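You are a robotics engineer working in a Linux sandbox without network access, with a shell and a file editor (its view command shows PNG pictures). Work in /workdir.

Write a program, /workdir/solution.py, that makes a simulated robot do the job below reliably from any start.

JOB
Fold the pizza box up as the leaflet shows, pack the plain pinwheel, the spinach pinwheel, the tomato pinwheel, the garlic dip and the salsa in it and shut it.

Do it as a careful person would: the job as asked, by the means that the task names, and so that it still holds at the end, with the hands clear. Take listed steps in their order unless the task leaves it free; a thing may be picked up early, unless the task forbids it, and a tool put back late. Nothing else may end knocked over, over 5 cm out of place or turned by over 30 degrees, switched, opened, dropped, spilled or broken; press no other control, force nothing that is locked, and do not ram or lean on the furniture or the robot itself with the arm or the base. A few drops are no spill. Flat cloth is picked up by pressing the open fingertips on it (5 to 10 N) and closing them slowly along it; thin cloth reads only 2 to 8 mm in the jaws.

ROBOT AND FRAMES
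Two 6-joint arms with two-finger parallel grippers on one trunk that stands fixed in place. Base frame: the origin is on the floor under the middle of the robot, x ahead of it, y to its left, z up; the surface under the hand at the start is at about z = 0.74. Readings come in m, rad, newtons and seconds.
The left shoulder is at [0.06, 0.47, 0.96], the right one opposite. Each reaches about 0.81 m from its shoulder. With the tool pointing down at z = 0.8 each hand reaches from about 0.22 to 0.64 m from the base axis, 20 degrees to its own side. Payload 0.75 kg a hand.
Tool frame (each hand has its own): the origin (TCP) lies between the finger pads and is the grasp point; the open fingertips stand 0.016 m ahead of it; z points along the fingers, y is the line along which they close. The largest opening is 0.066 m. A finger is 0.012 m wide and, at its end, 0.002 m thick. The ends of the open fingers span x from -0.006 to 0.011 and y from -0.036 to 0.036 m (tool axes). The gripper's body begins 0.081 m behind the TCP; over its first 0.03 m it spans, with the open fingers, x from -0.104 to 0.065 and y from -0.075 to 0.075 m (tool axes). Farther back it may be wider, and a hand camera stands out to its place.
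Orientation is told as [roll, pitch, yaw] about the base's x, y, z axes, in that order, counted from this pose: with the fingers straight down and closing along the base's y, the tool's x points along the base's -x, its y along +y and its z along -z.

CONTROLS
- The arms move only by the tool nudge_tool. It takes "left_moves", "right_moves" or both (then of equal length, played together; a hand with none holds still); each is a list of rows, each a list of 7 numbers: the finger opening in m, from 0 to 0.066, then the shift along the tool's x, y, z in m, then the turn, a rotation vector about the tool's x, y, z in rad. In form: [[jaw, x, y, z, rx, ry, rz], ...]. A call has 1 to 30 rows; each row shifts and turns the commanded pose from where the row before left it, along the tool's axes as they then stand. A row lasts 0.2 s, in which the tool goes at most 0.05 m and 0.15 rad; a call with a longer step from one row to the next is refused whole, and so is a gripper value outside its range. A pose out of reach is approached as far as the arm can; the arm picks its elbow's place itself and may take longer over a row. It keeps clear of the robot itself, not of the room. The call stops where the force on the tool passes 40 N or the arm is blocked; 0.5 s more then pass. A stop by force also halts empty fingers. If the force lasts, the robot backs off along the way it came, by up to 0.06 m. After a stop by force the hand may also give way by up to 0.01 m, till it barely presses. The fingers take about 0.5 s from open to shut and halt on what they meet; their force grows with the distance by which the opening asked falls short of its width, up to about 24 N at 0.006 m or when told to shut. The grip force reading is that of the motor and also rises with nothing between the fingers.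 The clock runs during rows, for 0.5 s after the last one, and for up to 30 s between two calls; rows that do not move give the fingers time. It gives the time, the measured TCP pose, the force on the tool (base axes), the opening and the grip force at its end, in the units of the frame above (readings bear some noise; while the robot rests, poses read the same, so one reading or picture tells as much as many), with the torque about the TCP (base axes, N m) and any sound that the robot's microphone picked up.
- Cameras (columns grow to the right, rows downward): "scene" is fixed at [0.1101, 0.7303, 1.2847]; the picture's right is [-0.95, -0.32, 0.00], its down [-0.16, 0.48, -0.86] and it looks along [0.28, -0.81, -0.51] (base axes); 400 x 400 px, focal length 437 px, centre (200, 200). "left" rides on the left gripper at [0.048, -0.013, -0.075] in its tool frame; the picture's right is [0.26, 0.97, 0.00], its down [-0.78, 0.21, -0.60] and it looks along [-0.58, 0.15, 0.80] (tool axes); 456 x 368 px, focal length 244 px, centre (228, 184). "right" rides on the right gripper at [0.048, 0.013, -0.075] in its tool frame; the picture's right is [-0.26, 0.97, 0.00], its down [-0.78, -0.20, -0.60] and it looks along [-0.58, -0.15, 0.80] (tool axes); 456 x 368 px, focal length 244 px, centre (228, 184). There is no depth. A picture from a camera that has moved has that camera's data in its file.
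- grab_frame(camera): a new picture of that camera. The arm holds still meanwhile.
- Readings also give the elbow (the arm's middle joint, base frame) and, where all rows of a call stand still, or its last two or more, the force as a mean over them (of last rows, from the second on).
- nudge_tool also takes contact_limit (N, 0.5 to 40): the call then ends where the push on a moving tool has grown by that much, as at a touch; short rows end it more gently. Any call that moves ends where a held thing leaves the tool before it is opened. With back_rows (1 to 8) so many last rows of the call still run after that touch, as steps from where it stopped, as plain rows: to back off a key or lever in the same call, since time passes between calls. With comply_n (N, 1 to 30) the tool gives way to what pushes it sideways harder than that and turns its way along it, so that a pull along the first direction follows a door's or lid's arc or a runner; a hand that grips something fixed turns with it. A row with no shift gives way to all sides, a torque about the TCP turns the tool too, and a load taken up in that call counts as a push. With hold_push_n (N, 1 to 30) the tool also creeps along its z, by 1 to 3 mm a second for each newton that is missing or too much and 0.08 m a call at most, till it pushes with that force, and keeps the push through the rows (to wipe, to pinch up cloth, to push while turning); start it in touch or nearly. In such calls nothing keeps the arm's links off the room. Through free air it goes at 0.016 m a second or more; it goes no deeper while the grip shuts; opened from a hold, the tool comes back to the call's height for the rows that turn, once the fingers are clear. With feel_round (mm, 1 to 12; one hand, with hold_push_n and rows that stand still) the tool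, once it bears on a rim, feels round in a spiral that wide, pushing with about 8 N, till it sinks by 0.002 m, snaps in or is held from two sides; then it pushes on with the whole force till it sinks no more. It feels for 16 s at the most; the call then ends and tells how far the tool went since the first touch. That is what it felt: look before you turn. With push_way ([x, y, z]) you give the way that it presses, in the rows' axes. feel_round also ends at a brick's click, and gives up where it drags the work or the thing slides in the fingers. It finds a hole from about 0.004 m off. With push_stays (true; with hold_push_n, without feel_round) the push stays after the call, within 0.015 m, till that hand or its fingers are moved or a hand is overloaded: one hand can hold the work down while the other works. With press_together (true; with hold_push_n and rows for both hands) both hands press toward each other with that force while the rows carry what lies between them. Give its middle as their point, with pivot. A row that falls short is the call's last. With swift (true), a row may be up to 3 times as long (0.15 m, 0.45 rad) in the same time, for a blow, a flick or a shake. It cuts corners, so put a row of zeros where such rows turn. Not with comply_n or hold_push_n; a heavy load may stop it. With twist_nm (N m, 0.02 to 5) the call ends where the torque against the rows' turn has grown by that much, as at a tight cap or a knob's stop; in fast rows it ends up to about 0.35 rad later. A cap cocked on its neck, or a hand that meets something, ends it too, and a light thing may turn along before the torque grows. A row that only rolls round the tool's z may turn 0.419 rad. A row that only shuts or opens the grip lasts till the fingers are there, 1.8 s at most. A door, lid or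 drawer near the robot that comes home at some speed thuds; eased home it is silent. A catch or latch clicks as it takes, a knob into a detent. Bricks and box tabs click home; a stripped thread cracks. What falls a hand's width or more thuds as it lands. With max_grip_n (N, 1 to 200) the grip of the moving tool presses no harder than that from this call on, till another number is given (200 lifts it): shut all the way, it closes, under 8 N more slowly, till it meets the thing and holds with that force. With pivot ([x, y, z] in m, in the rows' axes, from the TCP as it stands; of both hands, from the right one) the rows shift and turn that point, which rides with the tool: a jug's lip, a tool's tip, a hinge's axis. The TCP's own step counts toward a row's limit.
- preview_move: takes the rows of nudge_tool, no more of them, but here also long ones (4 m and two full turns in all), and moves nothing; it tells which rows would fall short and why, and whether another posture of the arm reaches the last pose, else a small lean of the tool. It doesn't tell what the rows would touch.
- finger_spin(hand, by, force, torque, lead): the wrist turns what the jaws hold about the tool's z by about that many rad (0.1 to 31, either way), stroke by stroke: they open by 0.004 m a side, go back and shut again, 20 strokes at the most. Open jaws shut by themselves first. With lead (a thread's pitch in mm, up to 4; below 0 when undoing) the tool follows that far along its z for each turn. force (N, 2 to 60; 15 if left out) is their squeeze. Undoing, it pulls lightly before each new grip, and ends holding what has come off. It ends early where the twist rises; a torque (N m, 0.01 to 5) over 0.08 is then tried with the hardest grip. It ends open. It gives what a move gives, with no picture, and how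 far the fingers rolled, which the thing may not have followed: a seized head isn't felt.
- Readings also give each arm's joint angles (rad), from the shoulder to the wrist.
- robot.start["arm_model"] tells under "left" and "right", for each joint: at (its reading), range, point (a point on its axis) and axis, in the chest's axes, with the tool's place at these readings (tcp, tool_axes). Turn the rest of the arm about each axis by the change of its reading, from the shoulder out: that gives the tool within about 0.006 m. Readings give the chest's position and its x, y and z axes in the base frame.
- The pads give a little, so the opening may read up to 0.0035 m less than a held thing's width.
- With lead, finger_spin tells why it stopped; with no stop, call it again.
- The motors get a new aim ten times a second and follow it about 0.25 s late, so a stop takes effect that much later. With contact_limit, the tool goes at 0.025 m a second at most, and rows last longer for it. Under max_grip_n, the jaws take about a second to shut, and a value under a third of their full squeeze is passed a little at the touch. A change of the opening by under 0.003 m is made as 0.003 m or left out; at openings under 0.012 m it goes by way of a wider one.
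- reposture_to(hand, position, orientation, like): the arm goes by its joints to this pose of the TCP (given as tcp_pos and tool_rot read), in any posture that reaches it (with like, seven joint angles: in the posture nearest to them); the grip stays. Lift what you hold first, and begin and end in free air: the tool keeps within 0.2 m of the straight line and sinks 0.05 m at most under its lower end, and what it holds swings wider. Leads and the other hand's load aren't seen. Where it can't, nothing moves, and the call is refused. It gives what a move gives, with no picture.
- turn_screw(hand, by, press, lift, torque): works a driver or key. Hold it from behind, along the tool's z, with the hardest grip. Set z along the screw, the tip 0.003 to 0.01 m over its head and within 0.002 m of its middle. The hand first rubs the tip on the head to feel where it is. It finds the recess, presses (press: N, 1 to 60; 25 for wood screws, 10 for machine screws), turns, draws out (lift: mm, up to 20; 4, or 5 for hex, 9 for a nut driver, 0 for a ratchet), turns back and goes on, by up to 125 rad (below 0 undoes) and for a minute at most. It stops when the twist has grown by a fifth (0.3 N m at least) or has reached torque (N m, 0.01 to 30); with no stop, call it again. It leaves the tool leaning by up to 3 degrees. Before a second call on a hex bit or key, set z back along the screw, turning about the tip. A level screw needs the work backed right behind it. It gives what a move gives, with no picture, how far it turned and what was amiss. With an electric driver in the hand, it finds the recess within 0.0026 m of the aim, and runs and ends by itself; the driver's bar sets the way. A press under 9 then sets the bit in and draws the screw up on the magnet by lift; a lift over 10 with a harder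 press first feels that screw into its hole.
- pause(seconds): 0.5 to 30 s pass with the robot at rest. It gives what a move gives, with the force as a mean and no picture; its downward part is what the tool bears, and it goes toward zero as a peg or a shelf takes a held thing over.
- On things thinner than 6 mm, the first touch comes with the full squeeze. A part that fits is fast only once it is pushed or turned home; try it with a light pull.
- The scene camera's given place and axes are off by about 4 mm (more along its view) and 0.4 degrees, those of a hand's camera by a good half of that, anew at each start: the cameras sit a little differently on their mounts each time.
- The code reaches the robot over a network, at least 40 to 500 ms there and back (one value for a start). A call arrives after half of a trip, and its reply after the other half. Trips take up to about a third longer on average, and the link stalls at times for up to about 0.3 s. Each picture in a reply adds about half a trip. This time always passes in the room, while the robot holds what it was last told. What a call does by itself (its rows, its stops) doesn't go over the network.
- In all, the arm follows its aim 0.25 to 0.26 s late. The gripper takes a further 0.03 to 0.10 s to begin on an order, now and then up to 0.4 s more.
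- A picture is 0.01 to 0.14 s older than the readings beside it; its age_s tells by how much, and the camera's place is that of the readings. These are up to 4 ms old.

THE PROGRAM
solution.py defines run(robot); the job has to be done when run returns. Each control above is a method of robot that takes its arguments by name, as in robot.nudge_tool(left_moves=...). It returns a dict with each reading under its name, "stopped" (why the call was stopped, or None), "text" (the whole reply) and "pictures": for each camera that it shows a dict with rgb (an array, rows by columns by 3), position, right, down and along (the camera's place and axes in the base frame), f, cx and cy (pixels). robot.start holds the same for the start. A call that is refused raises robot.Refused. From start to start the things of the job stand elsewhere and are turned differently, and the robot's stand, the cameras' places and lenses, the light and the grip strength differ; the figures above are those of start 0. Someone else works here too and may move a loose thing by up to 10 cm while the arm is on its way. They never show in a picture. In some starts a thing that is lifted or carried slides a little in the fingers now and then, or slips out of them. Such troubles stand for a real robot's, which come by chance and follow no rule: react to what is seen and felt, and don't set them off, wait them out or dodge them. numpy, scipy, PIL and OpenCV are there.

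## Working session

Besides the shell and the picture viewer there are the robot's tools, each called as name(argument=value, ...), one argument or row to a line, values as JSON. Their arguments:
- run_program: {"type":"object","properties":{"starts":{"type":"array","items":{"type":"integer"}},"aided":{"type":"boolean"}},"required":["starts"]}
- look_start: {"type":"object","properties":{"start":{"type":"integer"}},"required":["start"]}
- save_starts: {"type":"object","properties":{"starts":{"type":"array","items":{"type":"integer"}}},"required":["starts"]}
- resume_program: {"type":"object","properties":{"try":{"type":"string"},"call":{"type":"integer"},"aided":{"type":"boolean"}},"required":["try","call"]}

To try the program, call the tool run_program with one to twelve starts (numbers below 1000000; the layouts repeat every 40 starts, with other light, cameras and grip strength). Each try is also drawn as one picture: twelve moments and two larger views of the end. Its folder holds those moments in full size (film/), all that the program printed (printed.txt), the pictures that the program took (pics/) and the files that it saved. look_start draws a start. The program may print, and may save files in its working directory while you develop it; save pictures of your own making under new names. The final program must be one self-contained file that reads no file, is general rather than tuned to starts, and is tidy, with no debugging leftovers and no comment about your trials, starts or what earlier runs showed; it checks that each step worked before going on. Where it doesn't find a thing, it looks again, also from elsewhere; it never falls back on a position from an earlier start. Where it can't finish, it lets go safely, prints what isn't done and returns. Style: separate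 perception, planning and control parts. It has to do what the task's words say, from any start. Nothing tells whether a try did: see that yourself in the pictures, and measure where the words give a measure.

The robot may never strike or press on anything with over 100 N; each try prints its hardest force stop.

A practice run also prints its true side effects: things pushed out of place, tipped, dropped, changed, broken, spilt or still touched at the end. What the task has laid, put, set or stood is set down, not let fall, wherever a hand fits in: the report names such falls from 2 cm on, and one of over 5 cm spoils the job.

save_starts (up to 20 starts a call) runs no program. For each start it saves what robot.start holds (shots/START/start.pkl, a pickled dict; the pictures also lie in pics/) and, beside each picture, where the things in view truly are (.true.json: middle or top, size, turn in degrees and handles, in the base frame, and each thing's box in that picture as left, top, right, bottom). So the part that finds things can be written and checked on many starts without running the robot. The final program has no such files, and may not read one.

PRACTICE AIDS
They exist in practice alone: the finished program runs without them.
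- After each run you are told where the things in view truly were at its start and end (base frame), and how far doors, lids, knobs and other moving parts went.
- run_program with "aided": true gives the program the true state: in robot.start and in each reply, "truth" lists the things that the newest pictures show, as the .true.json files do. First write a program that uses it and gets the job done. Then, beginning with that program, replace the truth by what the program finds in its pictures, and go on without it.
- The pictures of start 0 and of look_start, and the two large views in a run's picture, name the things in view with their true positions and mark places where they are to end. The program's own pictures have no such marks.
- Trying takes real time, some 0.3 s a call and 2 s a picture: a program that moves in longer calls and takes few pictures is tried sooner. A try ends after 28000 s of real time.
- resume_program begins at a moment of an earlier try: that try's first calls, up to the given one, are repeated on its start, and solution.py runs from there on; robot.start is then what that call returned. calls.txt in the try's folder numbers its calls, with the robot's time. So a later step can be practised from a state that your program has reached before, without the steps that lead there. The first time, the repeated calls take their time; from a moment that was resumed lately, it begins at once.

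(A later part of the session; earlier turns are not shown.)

```bash
cd /workdir; ls runs/003_start0 runs/003_start0/*/; cut -c1-260 runs/003_start0/printed.txt | grep -v "^{'name'" | head -150; cat runs/003_start0/calls.txt | cut -c1-200
```

```text
runs/003_start0:
calls.txt
film
film.png
pics
printed.txt
solution.py

runs/003_start0/film/:
00_0s.png
01_0s.png
02_6s.png
03_6s.png
04_6s.png
05_6s.png
06_11s.png
07_11s.png
08_11s.png
09_11s.png
10_15s.png
11_15s.png

runs/003_start0/pics/:
000_left.json
000_left.png
000_right.json
000_right.png
000_scene.json
000_scene.png
002_right.json
002_right.png
004_right.json
004_right.png
006_right.json
006_right.png
009_right.json
009_right.png
011_right.json
011_right.png
['stopped', 'text', 't', 'left_tcp_pos', 'left_tool_rot', 'left_force', 'left_moment', 'left_width', 'left_gripper_force', 'left_joint angles', 'left_elbow', 'right_tcp_pos', 'right_tool_rot', 'right_force', 'right_moment', 'right_width', 'right_gripper_force'
['Refused', 'start']
t: 1.3
left_tcp_pos: [0.3583, 0.3473, 1.0695]
left_tool_rot: [0.012, 0.016, -0.004]
left_force: [0.7, 1.1, -0.4]
left_moment: [-0.1, -0.03, -0.05]
left_width: 0.066
left_gripper_force: 0.0
left_joint angles: [0.393, -0.11, 0.0, 1.665, -0.005, 1.606, 0.389]
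left_elbow: [0.084, 0.4599, 1.2651]
right_tcp_pos: [0.4482, -0.1004, 0.9445]
right_tool_rot: [-0.012, -0.487, 0.009]
right_force: [1.3, 1.5, 4.2]
right_moment: [-0.03, 0.07, 0.02]
right_width: 0.066
right_gripper_force: 0.0
right_joint angles: [0.901, 0.457, 0.0, 1.391, -0.447, 1.031, 1.077]
right_elbow: [0.175, -0.325, 1.2029]
chest position: [-0.0, 0.0, 0.96]
chest axes: [[1.0, 0.0, 0.0], [0.0, 1.0, 0.0], [0.0, 0.0, 1.0]]
right ['stopped', 'text', 'taken', 'truth', 'pictures']
t: 2.5
left_tcp_pos: [0.3583, 0.3473, 1.0695]
left_tool_rot: [0.012, 0.016, -0.004]
left_force: [0.9, 0.7, -0.1]
left_moment: [-0.08, -0.01, -0.05]
left_width: 0.066
left_gripper_force: 0.1
left_joint angles: [0.393, -0.11, 0.0, 1.665, -0.005, 1.606, 0.389]
left_elbow: [0.084, 0.4599, 1.2651]
right_tcp_pos: [0.498, -0.1514, 0.9117]
right_tool_rot: [-0.021, -0.565, 0.204]
right_force: [7.5, 7.0, -2.5]
right_moment: [-0.05, 0.0, -0.13]
right_width: 0.066
right_gripper_force: 0.2
right_joint angles: [0.737, 0.424, 0.0, 1.59, -0.469, 0.693, 0.836]
right_elbow: [0.1921, -0.3511, 1.209]
chest position: [-0.0, 0.0, 0.96]
chest axes: [[1.0, 0.0, 0.0], [0.0, 1.0, 0.0], [0.0, 0.0, 1.0]]
right ['stopped', 'text', 'taken', 'truth', 'pictures']
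t: 3.8
left_tcp_pos: [0.3583, 0.3473, 1.0695]
left_tool_rot: [0.012, 0.016, -0.004]
left_force: [-0.5, 0.9, -0.4]
left_moment: [-0.05, -0.02, -0.08]
left_width: 0.066
left_gripper_force: 0.1
left_joint angles: [0.393, -0.11, 0.0, 1.665, -0.005, 1.606, 0.389]
left_elbow: [0.084, 0.4599, 1.2651]
right_tcp_pos: [0.4965, -0.0541, 0.9178]
right_tool_rot: [-0.026, -0.576, 0.222]
right_force: [-8.6, -10.4, -0.6]
right_moment: [-0.07, -0.07, 0.16]
right_width: 0.066
right_gripper_force: 0.0
right_joint angles: [0.878, 0.639, 0.0, 1.203, -0.468, 0.897, 0.885]
right_elbow: [0.2051, -0.295, 1.165]
chest position: [-0.0, 0.0, 0.96]
chest axes: [[1.0, 0.0, 0.0], [0.0, 1.0, 0.0], [0.0, 0.0, 1.0]]
right ['stopped', 'text', 'taken', 'truth', 'pictures']
t: 5.8
left_tcp_pos: [0.3583, 0.3473, 1.0695]
left_tool_rot: [0.012, 0.016, -0.004]
left_force: [0.9, 0.1, -0.9]
left_moment: [-0.04, 0.02, -0.08]
left_width: 0.066
left_gripper_force: 0.0
left_joint angles: [0.393, -0.11, 0.0, 1.665, -0.005, 1.606, 0.389]
left_elbow: [0.084, 0.4599, 1.2651]
right_tcp_pos: [0.2988, -0.1005, 0.9812]
right_tool_rot: [-0.044, 0.521, -0.024]
right_force: [1.5, 2.4, -3.0]
right_moment: [-0.02, -0.14, -0.14]
right_width: 0.066
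right_gripper_force: 0.0
right_joint angles: [0.838, 0.55, 0.0, 1.126, 0.372, 1.841, 0.881]
right_elbow: [0.199, -0.316, 1.1851]
chest position: [-0.0, 0.0, 0.96]
chest axes: [[1.0, 0.0, 0.0], [0.0, 1.0, 0.0], [0.0, 0.0, 1.0]]
right ['stopped', 'text', 'taken', 'truth', 'pictures']
t: 7.4
left_tcp_pos: [0.3582, 0.3472, 1.0695]
left_tool_rot: [0.012, 0.016, -0.004]
left_force: [1.1, 1.1, -0.4]
left_moment: [-0.08, -0.01, -0.04]
left_width: 0.066
left_gripper_force: 0.0
left_joint angles: [0.394, -0.11, 0.0, 1.665, -0.005, 1.606, 0.389]
left_elbow: [0.084, 0.4599, 1.2651]
right_tcp_pos: [0.3005, -0.3185, 0.9933]
right_tool_rot: [-0.019, 0.518, -0.012]
right_force: [6.7, 4.4, 0.7]
right_moment: [-0.04, 0.08, -0.1]
right_width: 0.066
right_gripper_force: 0.0
right_joint angles: [0.426, 0.087, 0.0, 1.777, 0.197, 1.758, 0.421]
right_elbow: [0.1379, -0.4348, 1.254]
chest position: [-0.0, 0.0, 0.96]
chest axes: [[1.0, 0.0, 0.0], [0.0, 1.0, 0.0], [0.0, 0.0, 1.0]]
right ['stopped', 'text', 'taken', 'truth', 'pictures']
t: 9.2
left_tcp_pos: [0.3582, 0.3472, 1.0695]
left_tool_rot: [0.012, 0.016, -0.004]
left_force: [1.3, 1.0, -0.8]
left_mean force: [0.19, 0.25, -0.11]
left_moment: [-0.02, -0.01, -0.02]
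left_width: 0.066
left_gripper_force: 0.0
left_joint angles: [0.394, -0.11, 0.0, 1.665, -0.005, 1.606, 0.389]
left_elbow: [0.084, 0.4599, 1.2651]
right_tcp_pos: [0.3004, -0.3196, 0.9935]
right_tool_rot: [-0.018, 0.517, -0.012]
right_force: [3.5, 2.5, -0.1]
right_mean force: [5.13, 3.14, 0.6]
right_moment: [-0.09, -0.13, -0.09]
right_width: 0.0
right_gripper_force: 19.0
right_joint angles: [0.422, 0.086, 0.0, 1.778, 0.197, 1.758, 0.419]
right_elbow: [0.137, -0.4348, 1.2541]
right joints allow a turn about the tool's z of: [2.618, -3.316]
chest position: [-0.0, 0.0, 0.96]
chest axes: [[1.0, 0.0, 0.0], [0.0, 1.0, 0.0], [0.0, 0.0, 1.0]] []
[0.3003, -0.3197, 0.9935] [-0.018, 0.517, -0.012] 10.2
[0.3002, -0.3196, 0.9935] [-0.018, 0.518, -0.012] 11.1
[0.3002, -0.3197, 0.9935] [-0.018, 0.518, -0.012] 12.1
[0.2995, -0.3196, 0.9939] [-0.016, 0.52, -0.012] 13.1
[0.2994, -0.3187, 0.9939] [-0.012, 0.52, -0.009] 14.0
[0.2987, -0.317, 0.9942] [-0.012, 0.52, -0.007] 15.0
{'stopped': None, 'text': "right hand would fall short: row 2 (row 2: the arm would meet the robot's body; short by 0.577 m and 0.0 rad; no clear posture reaches the last pose from here)", 'right hand would fall short': "row 2 (row 2: the arm would meet the ro
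1 1.3 s reposture_to
2 1.4 s grab_frame
3 2.5 s reposture_to
4 2.6 s grab_frame
5 3.8 s reposture_to
6 3.9 s grab_frame
7 5.8 s reposture_to
8 5.8 s grab_frame
9 7.4 s reposture_to
10 7.4 s grab_frame
11 9.2 s nudge_tool
12 10.2 s nudge_tool
13 11.1 s nudge_tool
14 12.1 s nudge_tool
15 13.1 s nudge_tool
16 14.0 s nudge_tool
17 15.0 s nudge_tool
18 15.1 s preview_move
```

```bash
cd /workdir; cat > dev/mont.py <<'E'
import sys
from PIL import Image, ImageDraw
# mont.py out cols scale files...
out,cols,sc=sys.argv[1],int(sys.argv[2]),float(sys.argv[3]); fs=sys.argv[4:]
ims=[Image.open(f).convert('RGB') for f in fs]
ims=[i.resize((int(i.width*sc),int(i.height*sc)),Image.LANCZOS) for i in ims]
w=max(i.width for i in ims);h=max(i.height for i in ims)
W=Image.new('RGB',(w*cols,h*((len(ims)+cols-1)//cols)))
for k,i in enumerate(ims):
    ImageDraw.Draw(i).text((2,2),fs[k].split('/')[-1][:-4],fill=(255,255,0))
    W.paste(i,((k%cols)*w,(k//cols)*h))
W.save(out)
E
python3 dev/mont.py tmp/m.png 3 1 runs/003_start0/pics/0{02,04,06,09,11}_right.png
```

```text
(no output)
```

View /workdir/tmp/m.png

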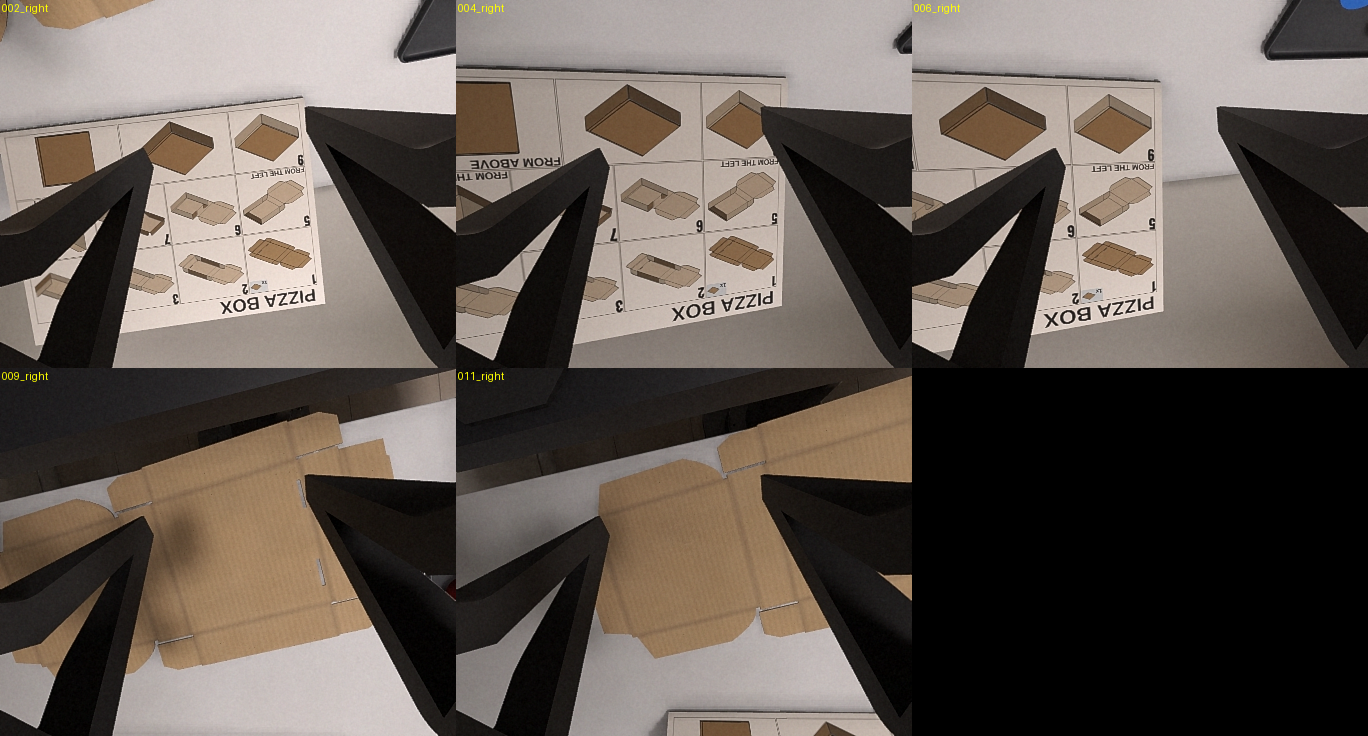

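```bash
cd /workdir; cat > tmp/tri.py <<'E'
import json,numpy as np
def cam(f):
    c=json.load(open(f)); return c
def ray(c,u,v):
    d=np.array(c['along'])+np.array(c['right'])*(u-c['cx'])/c['f']+np.array(c['down'])*(v-c['cy'])/c['f']
    return np.array(c['position']),d/np.linalg.norm(d)
def tri(rs):
    A=np.zeros((3,3));b=np.zeros(3)
    for o,d in rs:
        M=np.eye(3)-np.outer(d,d);A+=M;b+=M@o
    return np.linalg.solve(A,b)
P='runs/003_start0/pics/'
c2,c4,c6=[cam(P+f'00{i}_right.json') for i in (2,4,6)]
s=cam(P+'000_scene.json')
print(tri([ray(c2,302,97),ray(c4,787-456,78),ray(c6,1161-912,81),ray(s,87,211)]))
print(tri([ray(c2,325,302),ray(c4,782-456,305),ray(c6,1163-912,310),ray(s,16,91)]))
o,d=ray(s,178,147);print(o+d*(0.742-o[2])/d[2])
o,d=ray(s,131,53);print(o+d*(0.92-o[2])/d[2])
E
python3 tmp/tri.py
```

```text
[ 0.64454479 -0.01099661  0.73990166]
[ 0.79456193 -0.03472756  0.99990297]
[ 0.56931089 -0.41495656  0.742     ]
[ 0.902456   -0.79689079  0.92      ]
```

```bash
cd /workdir; cat > solution.py <<'E'
import numpy as np, json, pickle
from scipy.spatial.transform import Rotation as Rot
R0=np.diag([-1.,1.,-1.])
def rpy2R(r): return Rot.from_euler('xyz',r).as_matrix()@R0
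def run(robot):
    def go(h,p,rpy):
        try:
            r=robot.reposture_to(hand=h,position=list(map(float,p)),orientation=list(map(float,rpy)))
            print(p,r['right_tcp_pos'],r['stopped'])
        except robot.Refused as e:
            print('refused',e)
    O=np.array([0.6445,-0.011,0.74]); u=np.array([-0.183,-0.983,0]); v=np.array([0.15,-0.024,0.26]);v/=np.linalg.norm(v)
    n=np.cross(u,v); n*=np.sign(n[2])
    rpy=[0,-0.42,0.0]; R=rpy2R(rpy)
    along=R@np.array([-0.58,-0.15,0.8]); 
    for vv,us in ((0.225,(0.05,0.15,0.25,0.35)),(0.145,(0.35,0.25,0.15,0.05)),(0.07,(0.07,0.2,0.33))):
        for uu in us:
            c=O+u*uu+v*vv-along*0.15
            p=c-R@np.array([0.048,0.013,-0.075])
            go('right',p,rpy); robot.pause(seconds=0.5); robot.grab_frame(camera='right')
    go('right',[0.4,-0.2,1.0],[0,0,0])
E
```

```text
(no output)
```

run_program(
  starts=[0],
)

```text
start 0: the program ran to its end; ended at 24 s after 34 calls; force stops 0; side effects: none; picture: runs/004_start0/film.png
truly, at the start (base frame, m): pizza box middle [0.331, -0.102, 0.741], turned -175.0 degrees; plain pinwheel middle [0.568, 0.243, 0.754], turned -93.0 degrees; pizza box inside top [0.331, -0.103, 0.743], turned -175.0 degrees; spinach pinwheel middle [0.483, 0.247, 0.754], turned -23.0 degrees; tomato pinwheel middle [0.399, 0.252, 0.754], turned 47.0 degrees; garlic dip middle [0.524, 0.163, 0.754], turned 87.0 degrees; salsa middle [0.434, 0.168, 0.754], turned 87.0 degrees; pizza box front wall middle [0.321, 0.024, 0.741], turned to -0.0 degrees (shut 90.0, open 0.0); pizza box right side middle [0.211, -0.111, 0.741], turned to 0.0 degrees (shut 90.0, open 0.0); pizza box right front ear middle [0.2, 0.016, 0.741], turned to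 -0.0 degrees (shut 90.0, open 0.0); pizza box wall top middle [0.319, 0.052, 0.741], turned to -0.0 degrees (shut 90.0, open 0.0); pizza box inner wall middle [0.317, 0.079, 0.741], turned to 0.0 degrees (shut 90.0, open 0.0); pizza box left side middle [0.452, -0.092, 0.741], turned to 0.0 degrees (shut 90.0, open 0.0); pizza box left front ear middle [0.442, 0.035, 0.741], turned to -0.0 degrees (shut 90.0, open 0.0); pizza box back wall middle [0.341, -0.228, 0.741], turned to -0.0 degrees (shut 90.0, open 0.0); pizza box right back ear middle [0.221, -0.237, 0.741], turned to 0.0 degrees (shut 90.0, open 0.0)
truly, at the end (base frame, m): pizza box middle [0.331, -0.102, 0.741], turned -175.0 degrees; plain pinwheel middle [0.568, 0.243, 0.754], turned -93.0 degrees; pizza box inside top [0.331, -0.103, 0.743], turned -175.0 degrees; spinach pinwheel middle [0.483, 0.247, 0.754], turned -23.0 degrees; tomato pinwheel middle [0.399, 0.252, 0.754], turned 47.0 degrees; garlic dip middle [0.524, 0.163, 0.754], turned 87.0 degrees; salsa middle [0.434, 0.168, 0.754], turned 87.0 degrees; pizza box back wall middle [0.341, -0.228, 0.741], turned to -0.0 degrees (shut 90.0, open 0.0); pizza box left back ear middle [0.462, -0.217, 0.741], turned to 0.0 degrees (shut 90.0, open 0.0); pizza box left side middle [0.452, -0.092, 0.741], turned to 0.0 degrees (shut 90.0, open 0.0); pizza box lid middle [0.351, -0.348, 0.741], turned to 0.0 degrees (shut 90.0, open 0.0); pizza box left lid wing middle [0.462, -0.343, 0.741], turned to 0.0 degrees (shut 90.0, open 0.0); pizza box right back ear middle [0.221, -0.237, 0.741], turned to 0.0 degrees (shut 90.0, open 0.0); pizza box right side middle [0.211, -0.111, 0.741], turned to 0.0 degrees (shut 90.0, open 0.0); small orange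 t-shirt middle [0.422, 0.468, 0.772], its own corners (two of the hem, then the upper outer ends) [[0.501, 0.473, 0.741], [0.429, 0.465, 0.741], [0.373, 0.567, 0.741], [0.477, 0.391, 0.741]], the middle of its top edge [0.338, 0.491, 0.745], 20% lying open; pizza box right lid wing middle [0.24, -0.36, 0.741], turned to 0.0 degrees (shut 90.0, open 0.0)
truly, parts that move: pizza box front wall turns from 90 (shut) to 0 (open) degrees: -0 at the start, -0 to -0 on the way, -0 at the end; pizza box right side turns from 90 (shut) to 0 (open) degrees: 0 at the start, 0 to 0 on the way, 0 at the end; pizza box right front ear turns from 90 (shut) to 0 (open) degrees: -0 at the start, -0 to -0 on the way, -0 at the end; pizza box wall top turns from 90 (shut) to 0 (open) degrees: -0 at the start, -0 to -0 on the way, -0 at the end; pizza box inner wall turns from 90 (shut) to 0 (open) degrees: 0 at the start, 0 to 0 on the way, 0 at the end; pizza box left side turns from 90 (shut) to 0 (open) degrees: 0 at the start, 0 to 0 on the way, 0 at the end; pizza box left front ear turns from 90 (shut) to 0 (open) degrees: -0 at the start, -0 to -0 on the way, -0 at the end; pizza box back wall turns from 90 (shut) to 0 (open) degrees: -0 at the start, -0 to -0 on the way, -0 at the end
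refused it found no way there; nothing moved
refused it found no way there; nothing moved
[ 0.65687018 -0.26518278  0.95945811] [0.6536, -0.2703, 0.9451] None
[ 0.63857018 -0.36348278  0.95945811] [0.6373, -0.3646, 0.9368] None
[ 0.59871956 -0.35710668  0.89038371] [0.5957, -0.3595, 0.8708] None
[ 0.61701956 -0.25880668  0.89038371] [0.6106, -0.2589, 0.8779] None
[ 0.63531956 -0.16050668  0.89038371] [0.6313, -0.1629, 0.8765] None
refused it found no way there; nothing moved
refused it found no way there; nothing moved
[ 0.5888096  -0.20367909  0.82562645] [0.582, -0.2046, 0.8021] None
[ 0.5650196  -0.33146909  0.82562645] [0.56, -0.3335, 0.8077] None
[0.4, -0.2, 1.0] [0.3986, -0.2032, 0.9817] None
```

```bash
cd /workdir; ls runs/004_start0/pics/*right.png; python3 - <<'E'
from PIL import Image
import glob
fs=sorted(glob.glob('runs/004_start0/pics/*right.png'))[1:]
fs=[fs[i] for i in (2,3,4,5,6,9)]
W=Image.new('RGB',(456*3*3//2,368*2*3//2))
for k,f in enumerate(fs):
    W.paste(Image.open(f).rotate(180).resize((684,552),Image.LANCZOS),((k%3)*684,(k//3)*552))
W.save('tmp/m.png')
E
```

```text
runs/004_start0/pics/000_right.png
runs/004_start0/pics/003_right.png
runs/004_start0/pics/006_right.png
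runs/004_start0/pics/010_right.png
runs/004_start0/pics/013_right.png
runs/004_start0/pics/016_right.png
runs/004_start0/pics/020_right.png
runs/004_start0/pics/023_right.png
runs/004_start0/pics/026_right.png
runs/004_start0/pics/030_right.png
runs/004_start0/pics/033_right.png
runs/004_start0/pics/037_right.png
```

View /workdir/tmp/m.png

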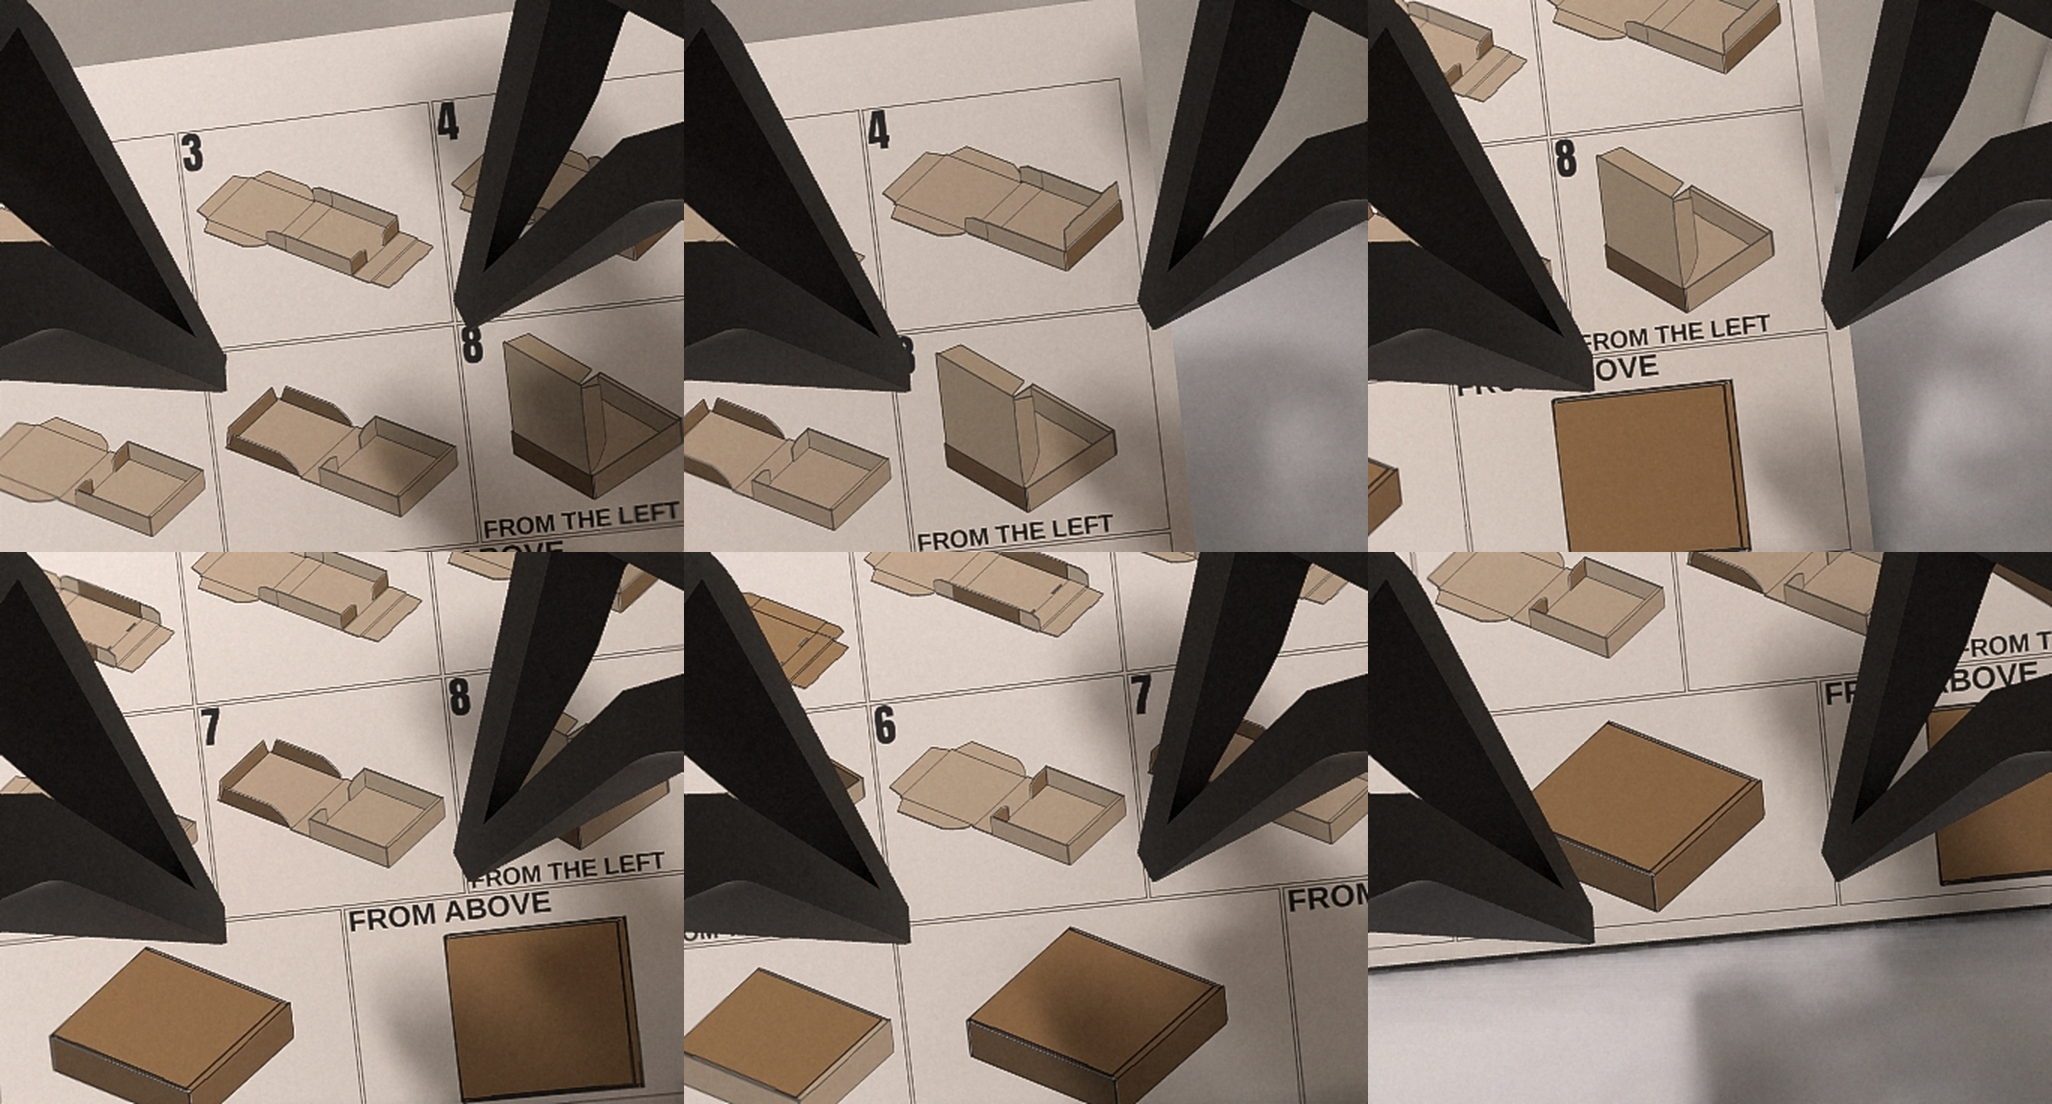

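```bash
cd /workdir; pip list 2>/dev/null | head -40; which gcc g++ cc; python3 -c "
from PIL import Image
import glob
for f in glob.glob('runs/004_start0/film/*')[:2]+['runs/004_start0/film.png']: print(f,Image.open(f).size)"
```

```text
runs/004_start0/film/03_5s.png (640, 400)
runs/004_start0/film/01_0s.png (640, 400)
runs/004_start0/film.png (1280, 1000)which: no gcc in (/usr/local/sbin:/usr/local/bin:/usr/sbin:/usr/bin:/sbin:/bin)
which: no g++ in (/usr/local/sbin:/usr/local/bin:/usr/sbin:/usr/bin:/sbin:/bin)
which: no cc in (/usr/local/sbin:/usr/local/bin:/usr/sbin:/usr/bin:/sbin:/bin)
```

View /workdir/runs/004_start0/film.png

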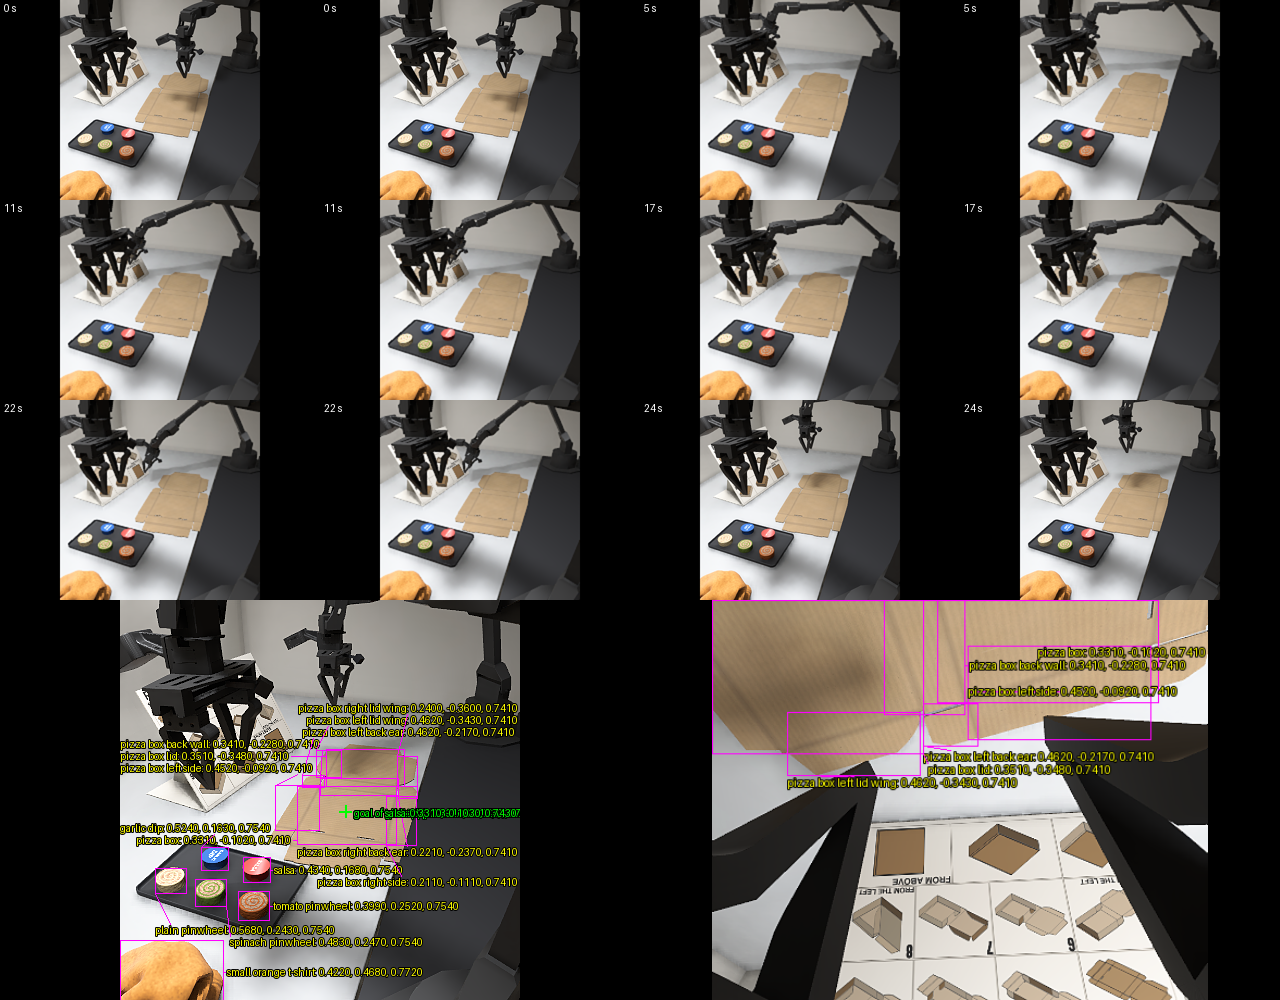

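```bash
cd /workdir
cat > dev/kin.py <<'E'
import numpy as np
from scipy.spatial.transform import Rotation as Rot
R0=np.diag([-1.,1.,-1.])
def rpy2R(r): return Rot.from_euler('xyz',r).as_matrix()@R0
def R2rpy(R): return Rot.from_matrix(R@R0).as_euler('xyz')
def rx(a): c,s=np.cos(a),np.sin(a); return np.array([[1,0,0],[0,c,-s],[0,s,c]])
def ry(a): c,s=np.cos(a),np.sin(a); return np.array([[c,0,s],[0,1,0],[-s,0,c]])
def rz(a): c,s=np.cos(a),np.sin(a); return np.array([[c,-s,0],[s,c,0],[0,0,1]])
UP=np.array([0.05955,0,0.3]); FORE=0.3; HAND=0.1997
TOOL=np.array([[0,0,1],[0,1,0],[-1,0,0.]])
SIGN={'left':-1,'right':1}
def fk(hand,q,full=False):
    s=SIGN[hand]
    P0=np.array([0.06,-s*0.47,0.96])
    A=rz(s*q[0]); B=A@ry(q[1]); E=P0+B@UP
    C=B@ry(q[2]-np.pi/2); W=E+C[:,0]*FORE
    D=C@rx(s*q[3]); F=D@ry(q[4]); G=F@rx(s*q[5])
    p=W+G[:,0]*HAND
    if full:
        ax=np.array([[0,0,s],A[:,1],A[:,1],s*C[:,0],D[:,1],s*F[:,0]]); pts=np.array([P0,P0,E,E,W,W])
        return p,G@TOOL,ax,pts
    return p,G@TOOL
def jac(hand,q):
    p,R,ax,pts=fk(hand,q,True)
    return np.vstack([np.cross(ax,p-pts).T,ax.T])
def ik(hand,p,R):
    s=SIGN[hand]; P0=np.array([0.06,-s*0.47,0.96])
    W=p-R[:,2]*HAND-P0
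    yaw=np.arctan2(W[1],W[0]); r=np.hypot(W[0],W[1]); d=np.hypot(r,W[2]); L=np.hypot(UP[0],UP[2])
    if d>L+FORE-1e-4: return None
    a=np.arccos((L*L+d*d-FORE**2)/(2*L*d)); g=np.arccos((L*L+FORE**2-d*d)/(2*L*FORE)); off=np.arctan2(UP[0],UP[2])
    q1=np.pi/2-np.arctan2(W[2],r)-a-off; q2=np.pi-g+off
    C=rz(yaw)@ry(q1+q2-np.pi/2)
    M=C.T@R@TOOL.T
    q4=np.arccos(np.clip(M[0,0],-1,1)); q3=np.arctan2(M[1,0],-M[2,0]); q5=np.arctan2(M[0,1],M[0,2])
    return np.array([s*yaw,q1,q2,s*q3,q4,s*q5])
def q6(r,h): q=r[h+'_joint angles']; return np.array(q[:2]+q[3:])
if __name__=='__main__':
    import pickle
    for i in range(4):
        s=pickle.load(open(f'shots/{i}/start.pkl','rb'))
        for h in SIGN:
            m=s['arm_model'][h]; q=np.array(m['at'][:2]+m['at'][3:])
            p,R=fk(h,q); print(np.round(p-[0,0,.96]-m['tcp'],4),np.abs(R-np.array(m['tool_axes'])).max().round(4),np.abs(ik(h,p,R)-q).max().round(6), np.round(p-s[h+'_tcp_pos'],4))
            c=s['pictures'][h]; R=rpy2R(s[h+'_tool_rot']); print('  ',np.round(R.T@(c['position']-np.array(s[h+'_tcp_pos'])),4),np.round(R.T@c['right'],3),np.round(R.T@c['along'],3))
E
python3 dev/kin.py
```

```text
[-0.0001  0.     -0.    ] 0.0344 0.0 [-0.0001  0.     -0.0001]
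   [ 0.0484 -0.0129 -0.0749] [ 0.257  0.966 -0.   ] [-0.578  0.154  0.802]
[-0.  0. -0.] 0.0215 0.0 [-0.0001  0.     -0.    ]
   [ 0.0473  0.0131 -0.0746] [-0.255  0.967 -0.001] [-0.579 -0.152  0.801]
[-0.      0.0001 -0.    ] 0.0338 0.0 [-0.     -0.0003  0.0001]
   [ 0.0487 -0.0128 -0.0751] [ 0.256  0.967 -0.   ] [-0.577  0.153  0.802]
[-0.      0.      0.0001] 0.0266 0.0 [-0.0001 -0.0001  0.0001]
   [ 0.0468  0.0131 -0.0745] [-0.255  0.967  0.   ] [-0.576 -0.153  0.803]
[-0.0001 -0.      0.    ] 0.0356 0.0 [-0.0001 -0.      0.    ]
   [ 0.0475 -0.0118 -0.0749] [ 0.256  0.967 -0.001] [-0.577  0.153  0.802]
[-0.0001 -0.      0.0001] 0.0271 0.0 [ 0.     -0.0001  0.0002]
   [ 0.0476  0.0116 -0.0746] [-0.254  0.967 -0.001] [-0.578 -0.151  0.802]
[-0. -0.  0.] 0.0311 0.0 [-0.0001 -0.0001  0.    ]
   [ 0.0487 -0.013  -0.0751] [0.257 0.967 0.001] [-0.576  0.152  0.803]
[-0.0001 -0.0001 -0.    ] 0.0342 0.0 [ 0.0001 -0.0001 -0.    ]
   [ 0.047   0.0131 -0.0743] [-0.257  0.966 -0.001] [-0.577 -0.153  0.802]
```

```bash
cd /workdir; cat > dev/ctl.py <<'E'
import pickle
from scipy.spatial.transform import Slerp
LOG=[]
def save(): pickle.dump(LOG,open('log.pkl','wb'))
def rotvec(R): return Rot.from_matrix(R).as_rotvec()
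def expm(v): return Rot.from_rotvec(v).as_matrix()
class Arm:
    def __init__(s,robot,hand):
        s.robot,s.hand=robot,hand; s.read(robot.start)
        s.cp,s.cR=s.p.copy(),s.R.copy(); s.jaw=min(0.066,s.width)
    def read(s,r):
        h=s.hand; s.r=r
        s.p=np.array(r[h+'_tcp_pos']); s.R=rpy2R(r[h+'_tool_rot']); s.q=q6(r,h); s.f=np.array(r[h+'_force']); s.width=r[h+'_width']; s.gf=r[h+'_gripper_force']
    def log(s,kind):
        LOG.append(dict(kind=kind,hand=s.hand,cp=s.cp.copy(),cR=s.cR.copy(),jaw=s.jaw,r={k:v for k,v in s.r.items() if k not in('pictures','text','arm_model')}))
    def jump(s,p,R):
        s.read(s.robot.reposture_to(hand=s.hand,position=[float(x) for x in p],orientation=[float(x) for x in R2rpy(R)]))
        s.cp,s.cR=np.array(p,float),R.copy(); s.log('jump')
    def rows(s,way,step=0.03,turn=0.12):
        rows=[]
        for p,R,jaw in way:
            p=np.array(p,float); dp=p-s.cp; dr=rotvec(s.cR.T@R)
            n=max(1,int(np.ceil(max(np.linalg.norm(dp)/step,np.linalg.norm(dr)/turn)))); j0=s.jaw
            for i in range(n):
                rows.append([float(np.clip(j0+(jaw-j0)*(i+1)/n,0,0.066))]+[float(x) for x in s.cR.T@dp/n]+[float(x) for x in dr/n])
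                s.cR=s.cR@expm(dr/n)
            s.cp=p; s.jaw=jaw
        return rows
    def path(s,way,step=0.03,turn=0.12,**kw):
        rows=s.rows(way,step,turn)
        for i in range(0,len(rows),30):
            s.read(s.robot.nudge_tool(**{s.hand+'_moves':rows[i:i+30]},**kw))
            if s.r['stopped']: print('STOP',s.r['stopped']); break
        s.log('path')
    def move(s,p,R=None,jaw=None,**kw):
        s.path([(p,s.cR if R is None else R,s.jaw if jaw is None else jaw)],**kw)
    def shot(s,cam=None):
        r=s.robot.grab_frame(camera=cam or s.hand); c=r['pictures'][cam or s.hand]
        LOG.append(dict(kind='shot',hand=s.hand,cam=cam or s.hand,pic=c,q=s.q.copy(),p=s.p.copy(),R=s.R.copy(),width=s.width,truth=r.get('truth'),f=s.f.copy()))
        return c,r.get('truth')
def truthbox(T):
    for t in T:
        if t['name']=='pizza box': return np.array(t['centre']),np.radians(t['yaw']+180)
E
cat > dev/build.sh <<'E'
#!/bin/bash
# build.sh exp.py : kin + ctl + exp -> solution.py
cd /workdir; { sed '/^if __name__/,$d' dev/kin.py; cat dev/ctl.py; for f in "$@"; do sed '/^if __name__/,$d' $f | grep -v '#dev$'; done; } > solution.py; python3 -m py_compile solution.py
E
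chmod +x dev/build.sh
cat > dev/e1.py <<'E'
def run(robot):
    A=Arm(robot,'right'); Lf=Arm(robot,'left')
    c,yaw=truthbox(robot.start['truth']); B=rz(yaw)
    rng=np.random.default_rng(int(c[0]*1e4))
    Lf.jump([0.3,0.45,1.05],R0)
    try:
      for k in range(24):
        while True:
            R=rz(rng.uniform(-1.8,1.8))@rpy2R([rng.uniform(-.3,.3),rng.uniform(-.1,.5),0])
            tgt=c+B@[rng.uniform(-.06,.06),rng.uniform(-.28,.1),0]
            d=rng.uniform(0.17,0.32)
            al=R@np.array([-0.35,-0.1,0.93])
            p=tgt-al*d-R@np.array([0.048,0.013,-0.075])
            q=ik('right',p,R)
            if q is not None and q[2]>0.5 and 0.26<p[0]<0.46 and p[2]>0.8 and abs(q[5])<2.9 and np.linalg.norm(p[:2]-[.06,-.47])>0.25: break
        A.move(p+rng.normal(0,.012,3),R@expm(rng.normal(0,.05,3)),step=0.045)
        A.move(p,R,step=0.01,turn=0.04)
        A.read(robot.pause(seconds=0.5)); A.log('pause')
        A.shot()
    finally: save()
E
dev/build.sh dev/e1.py
```

```text
(no output)
```

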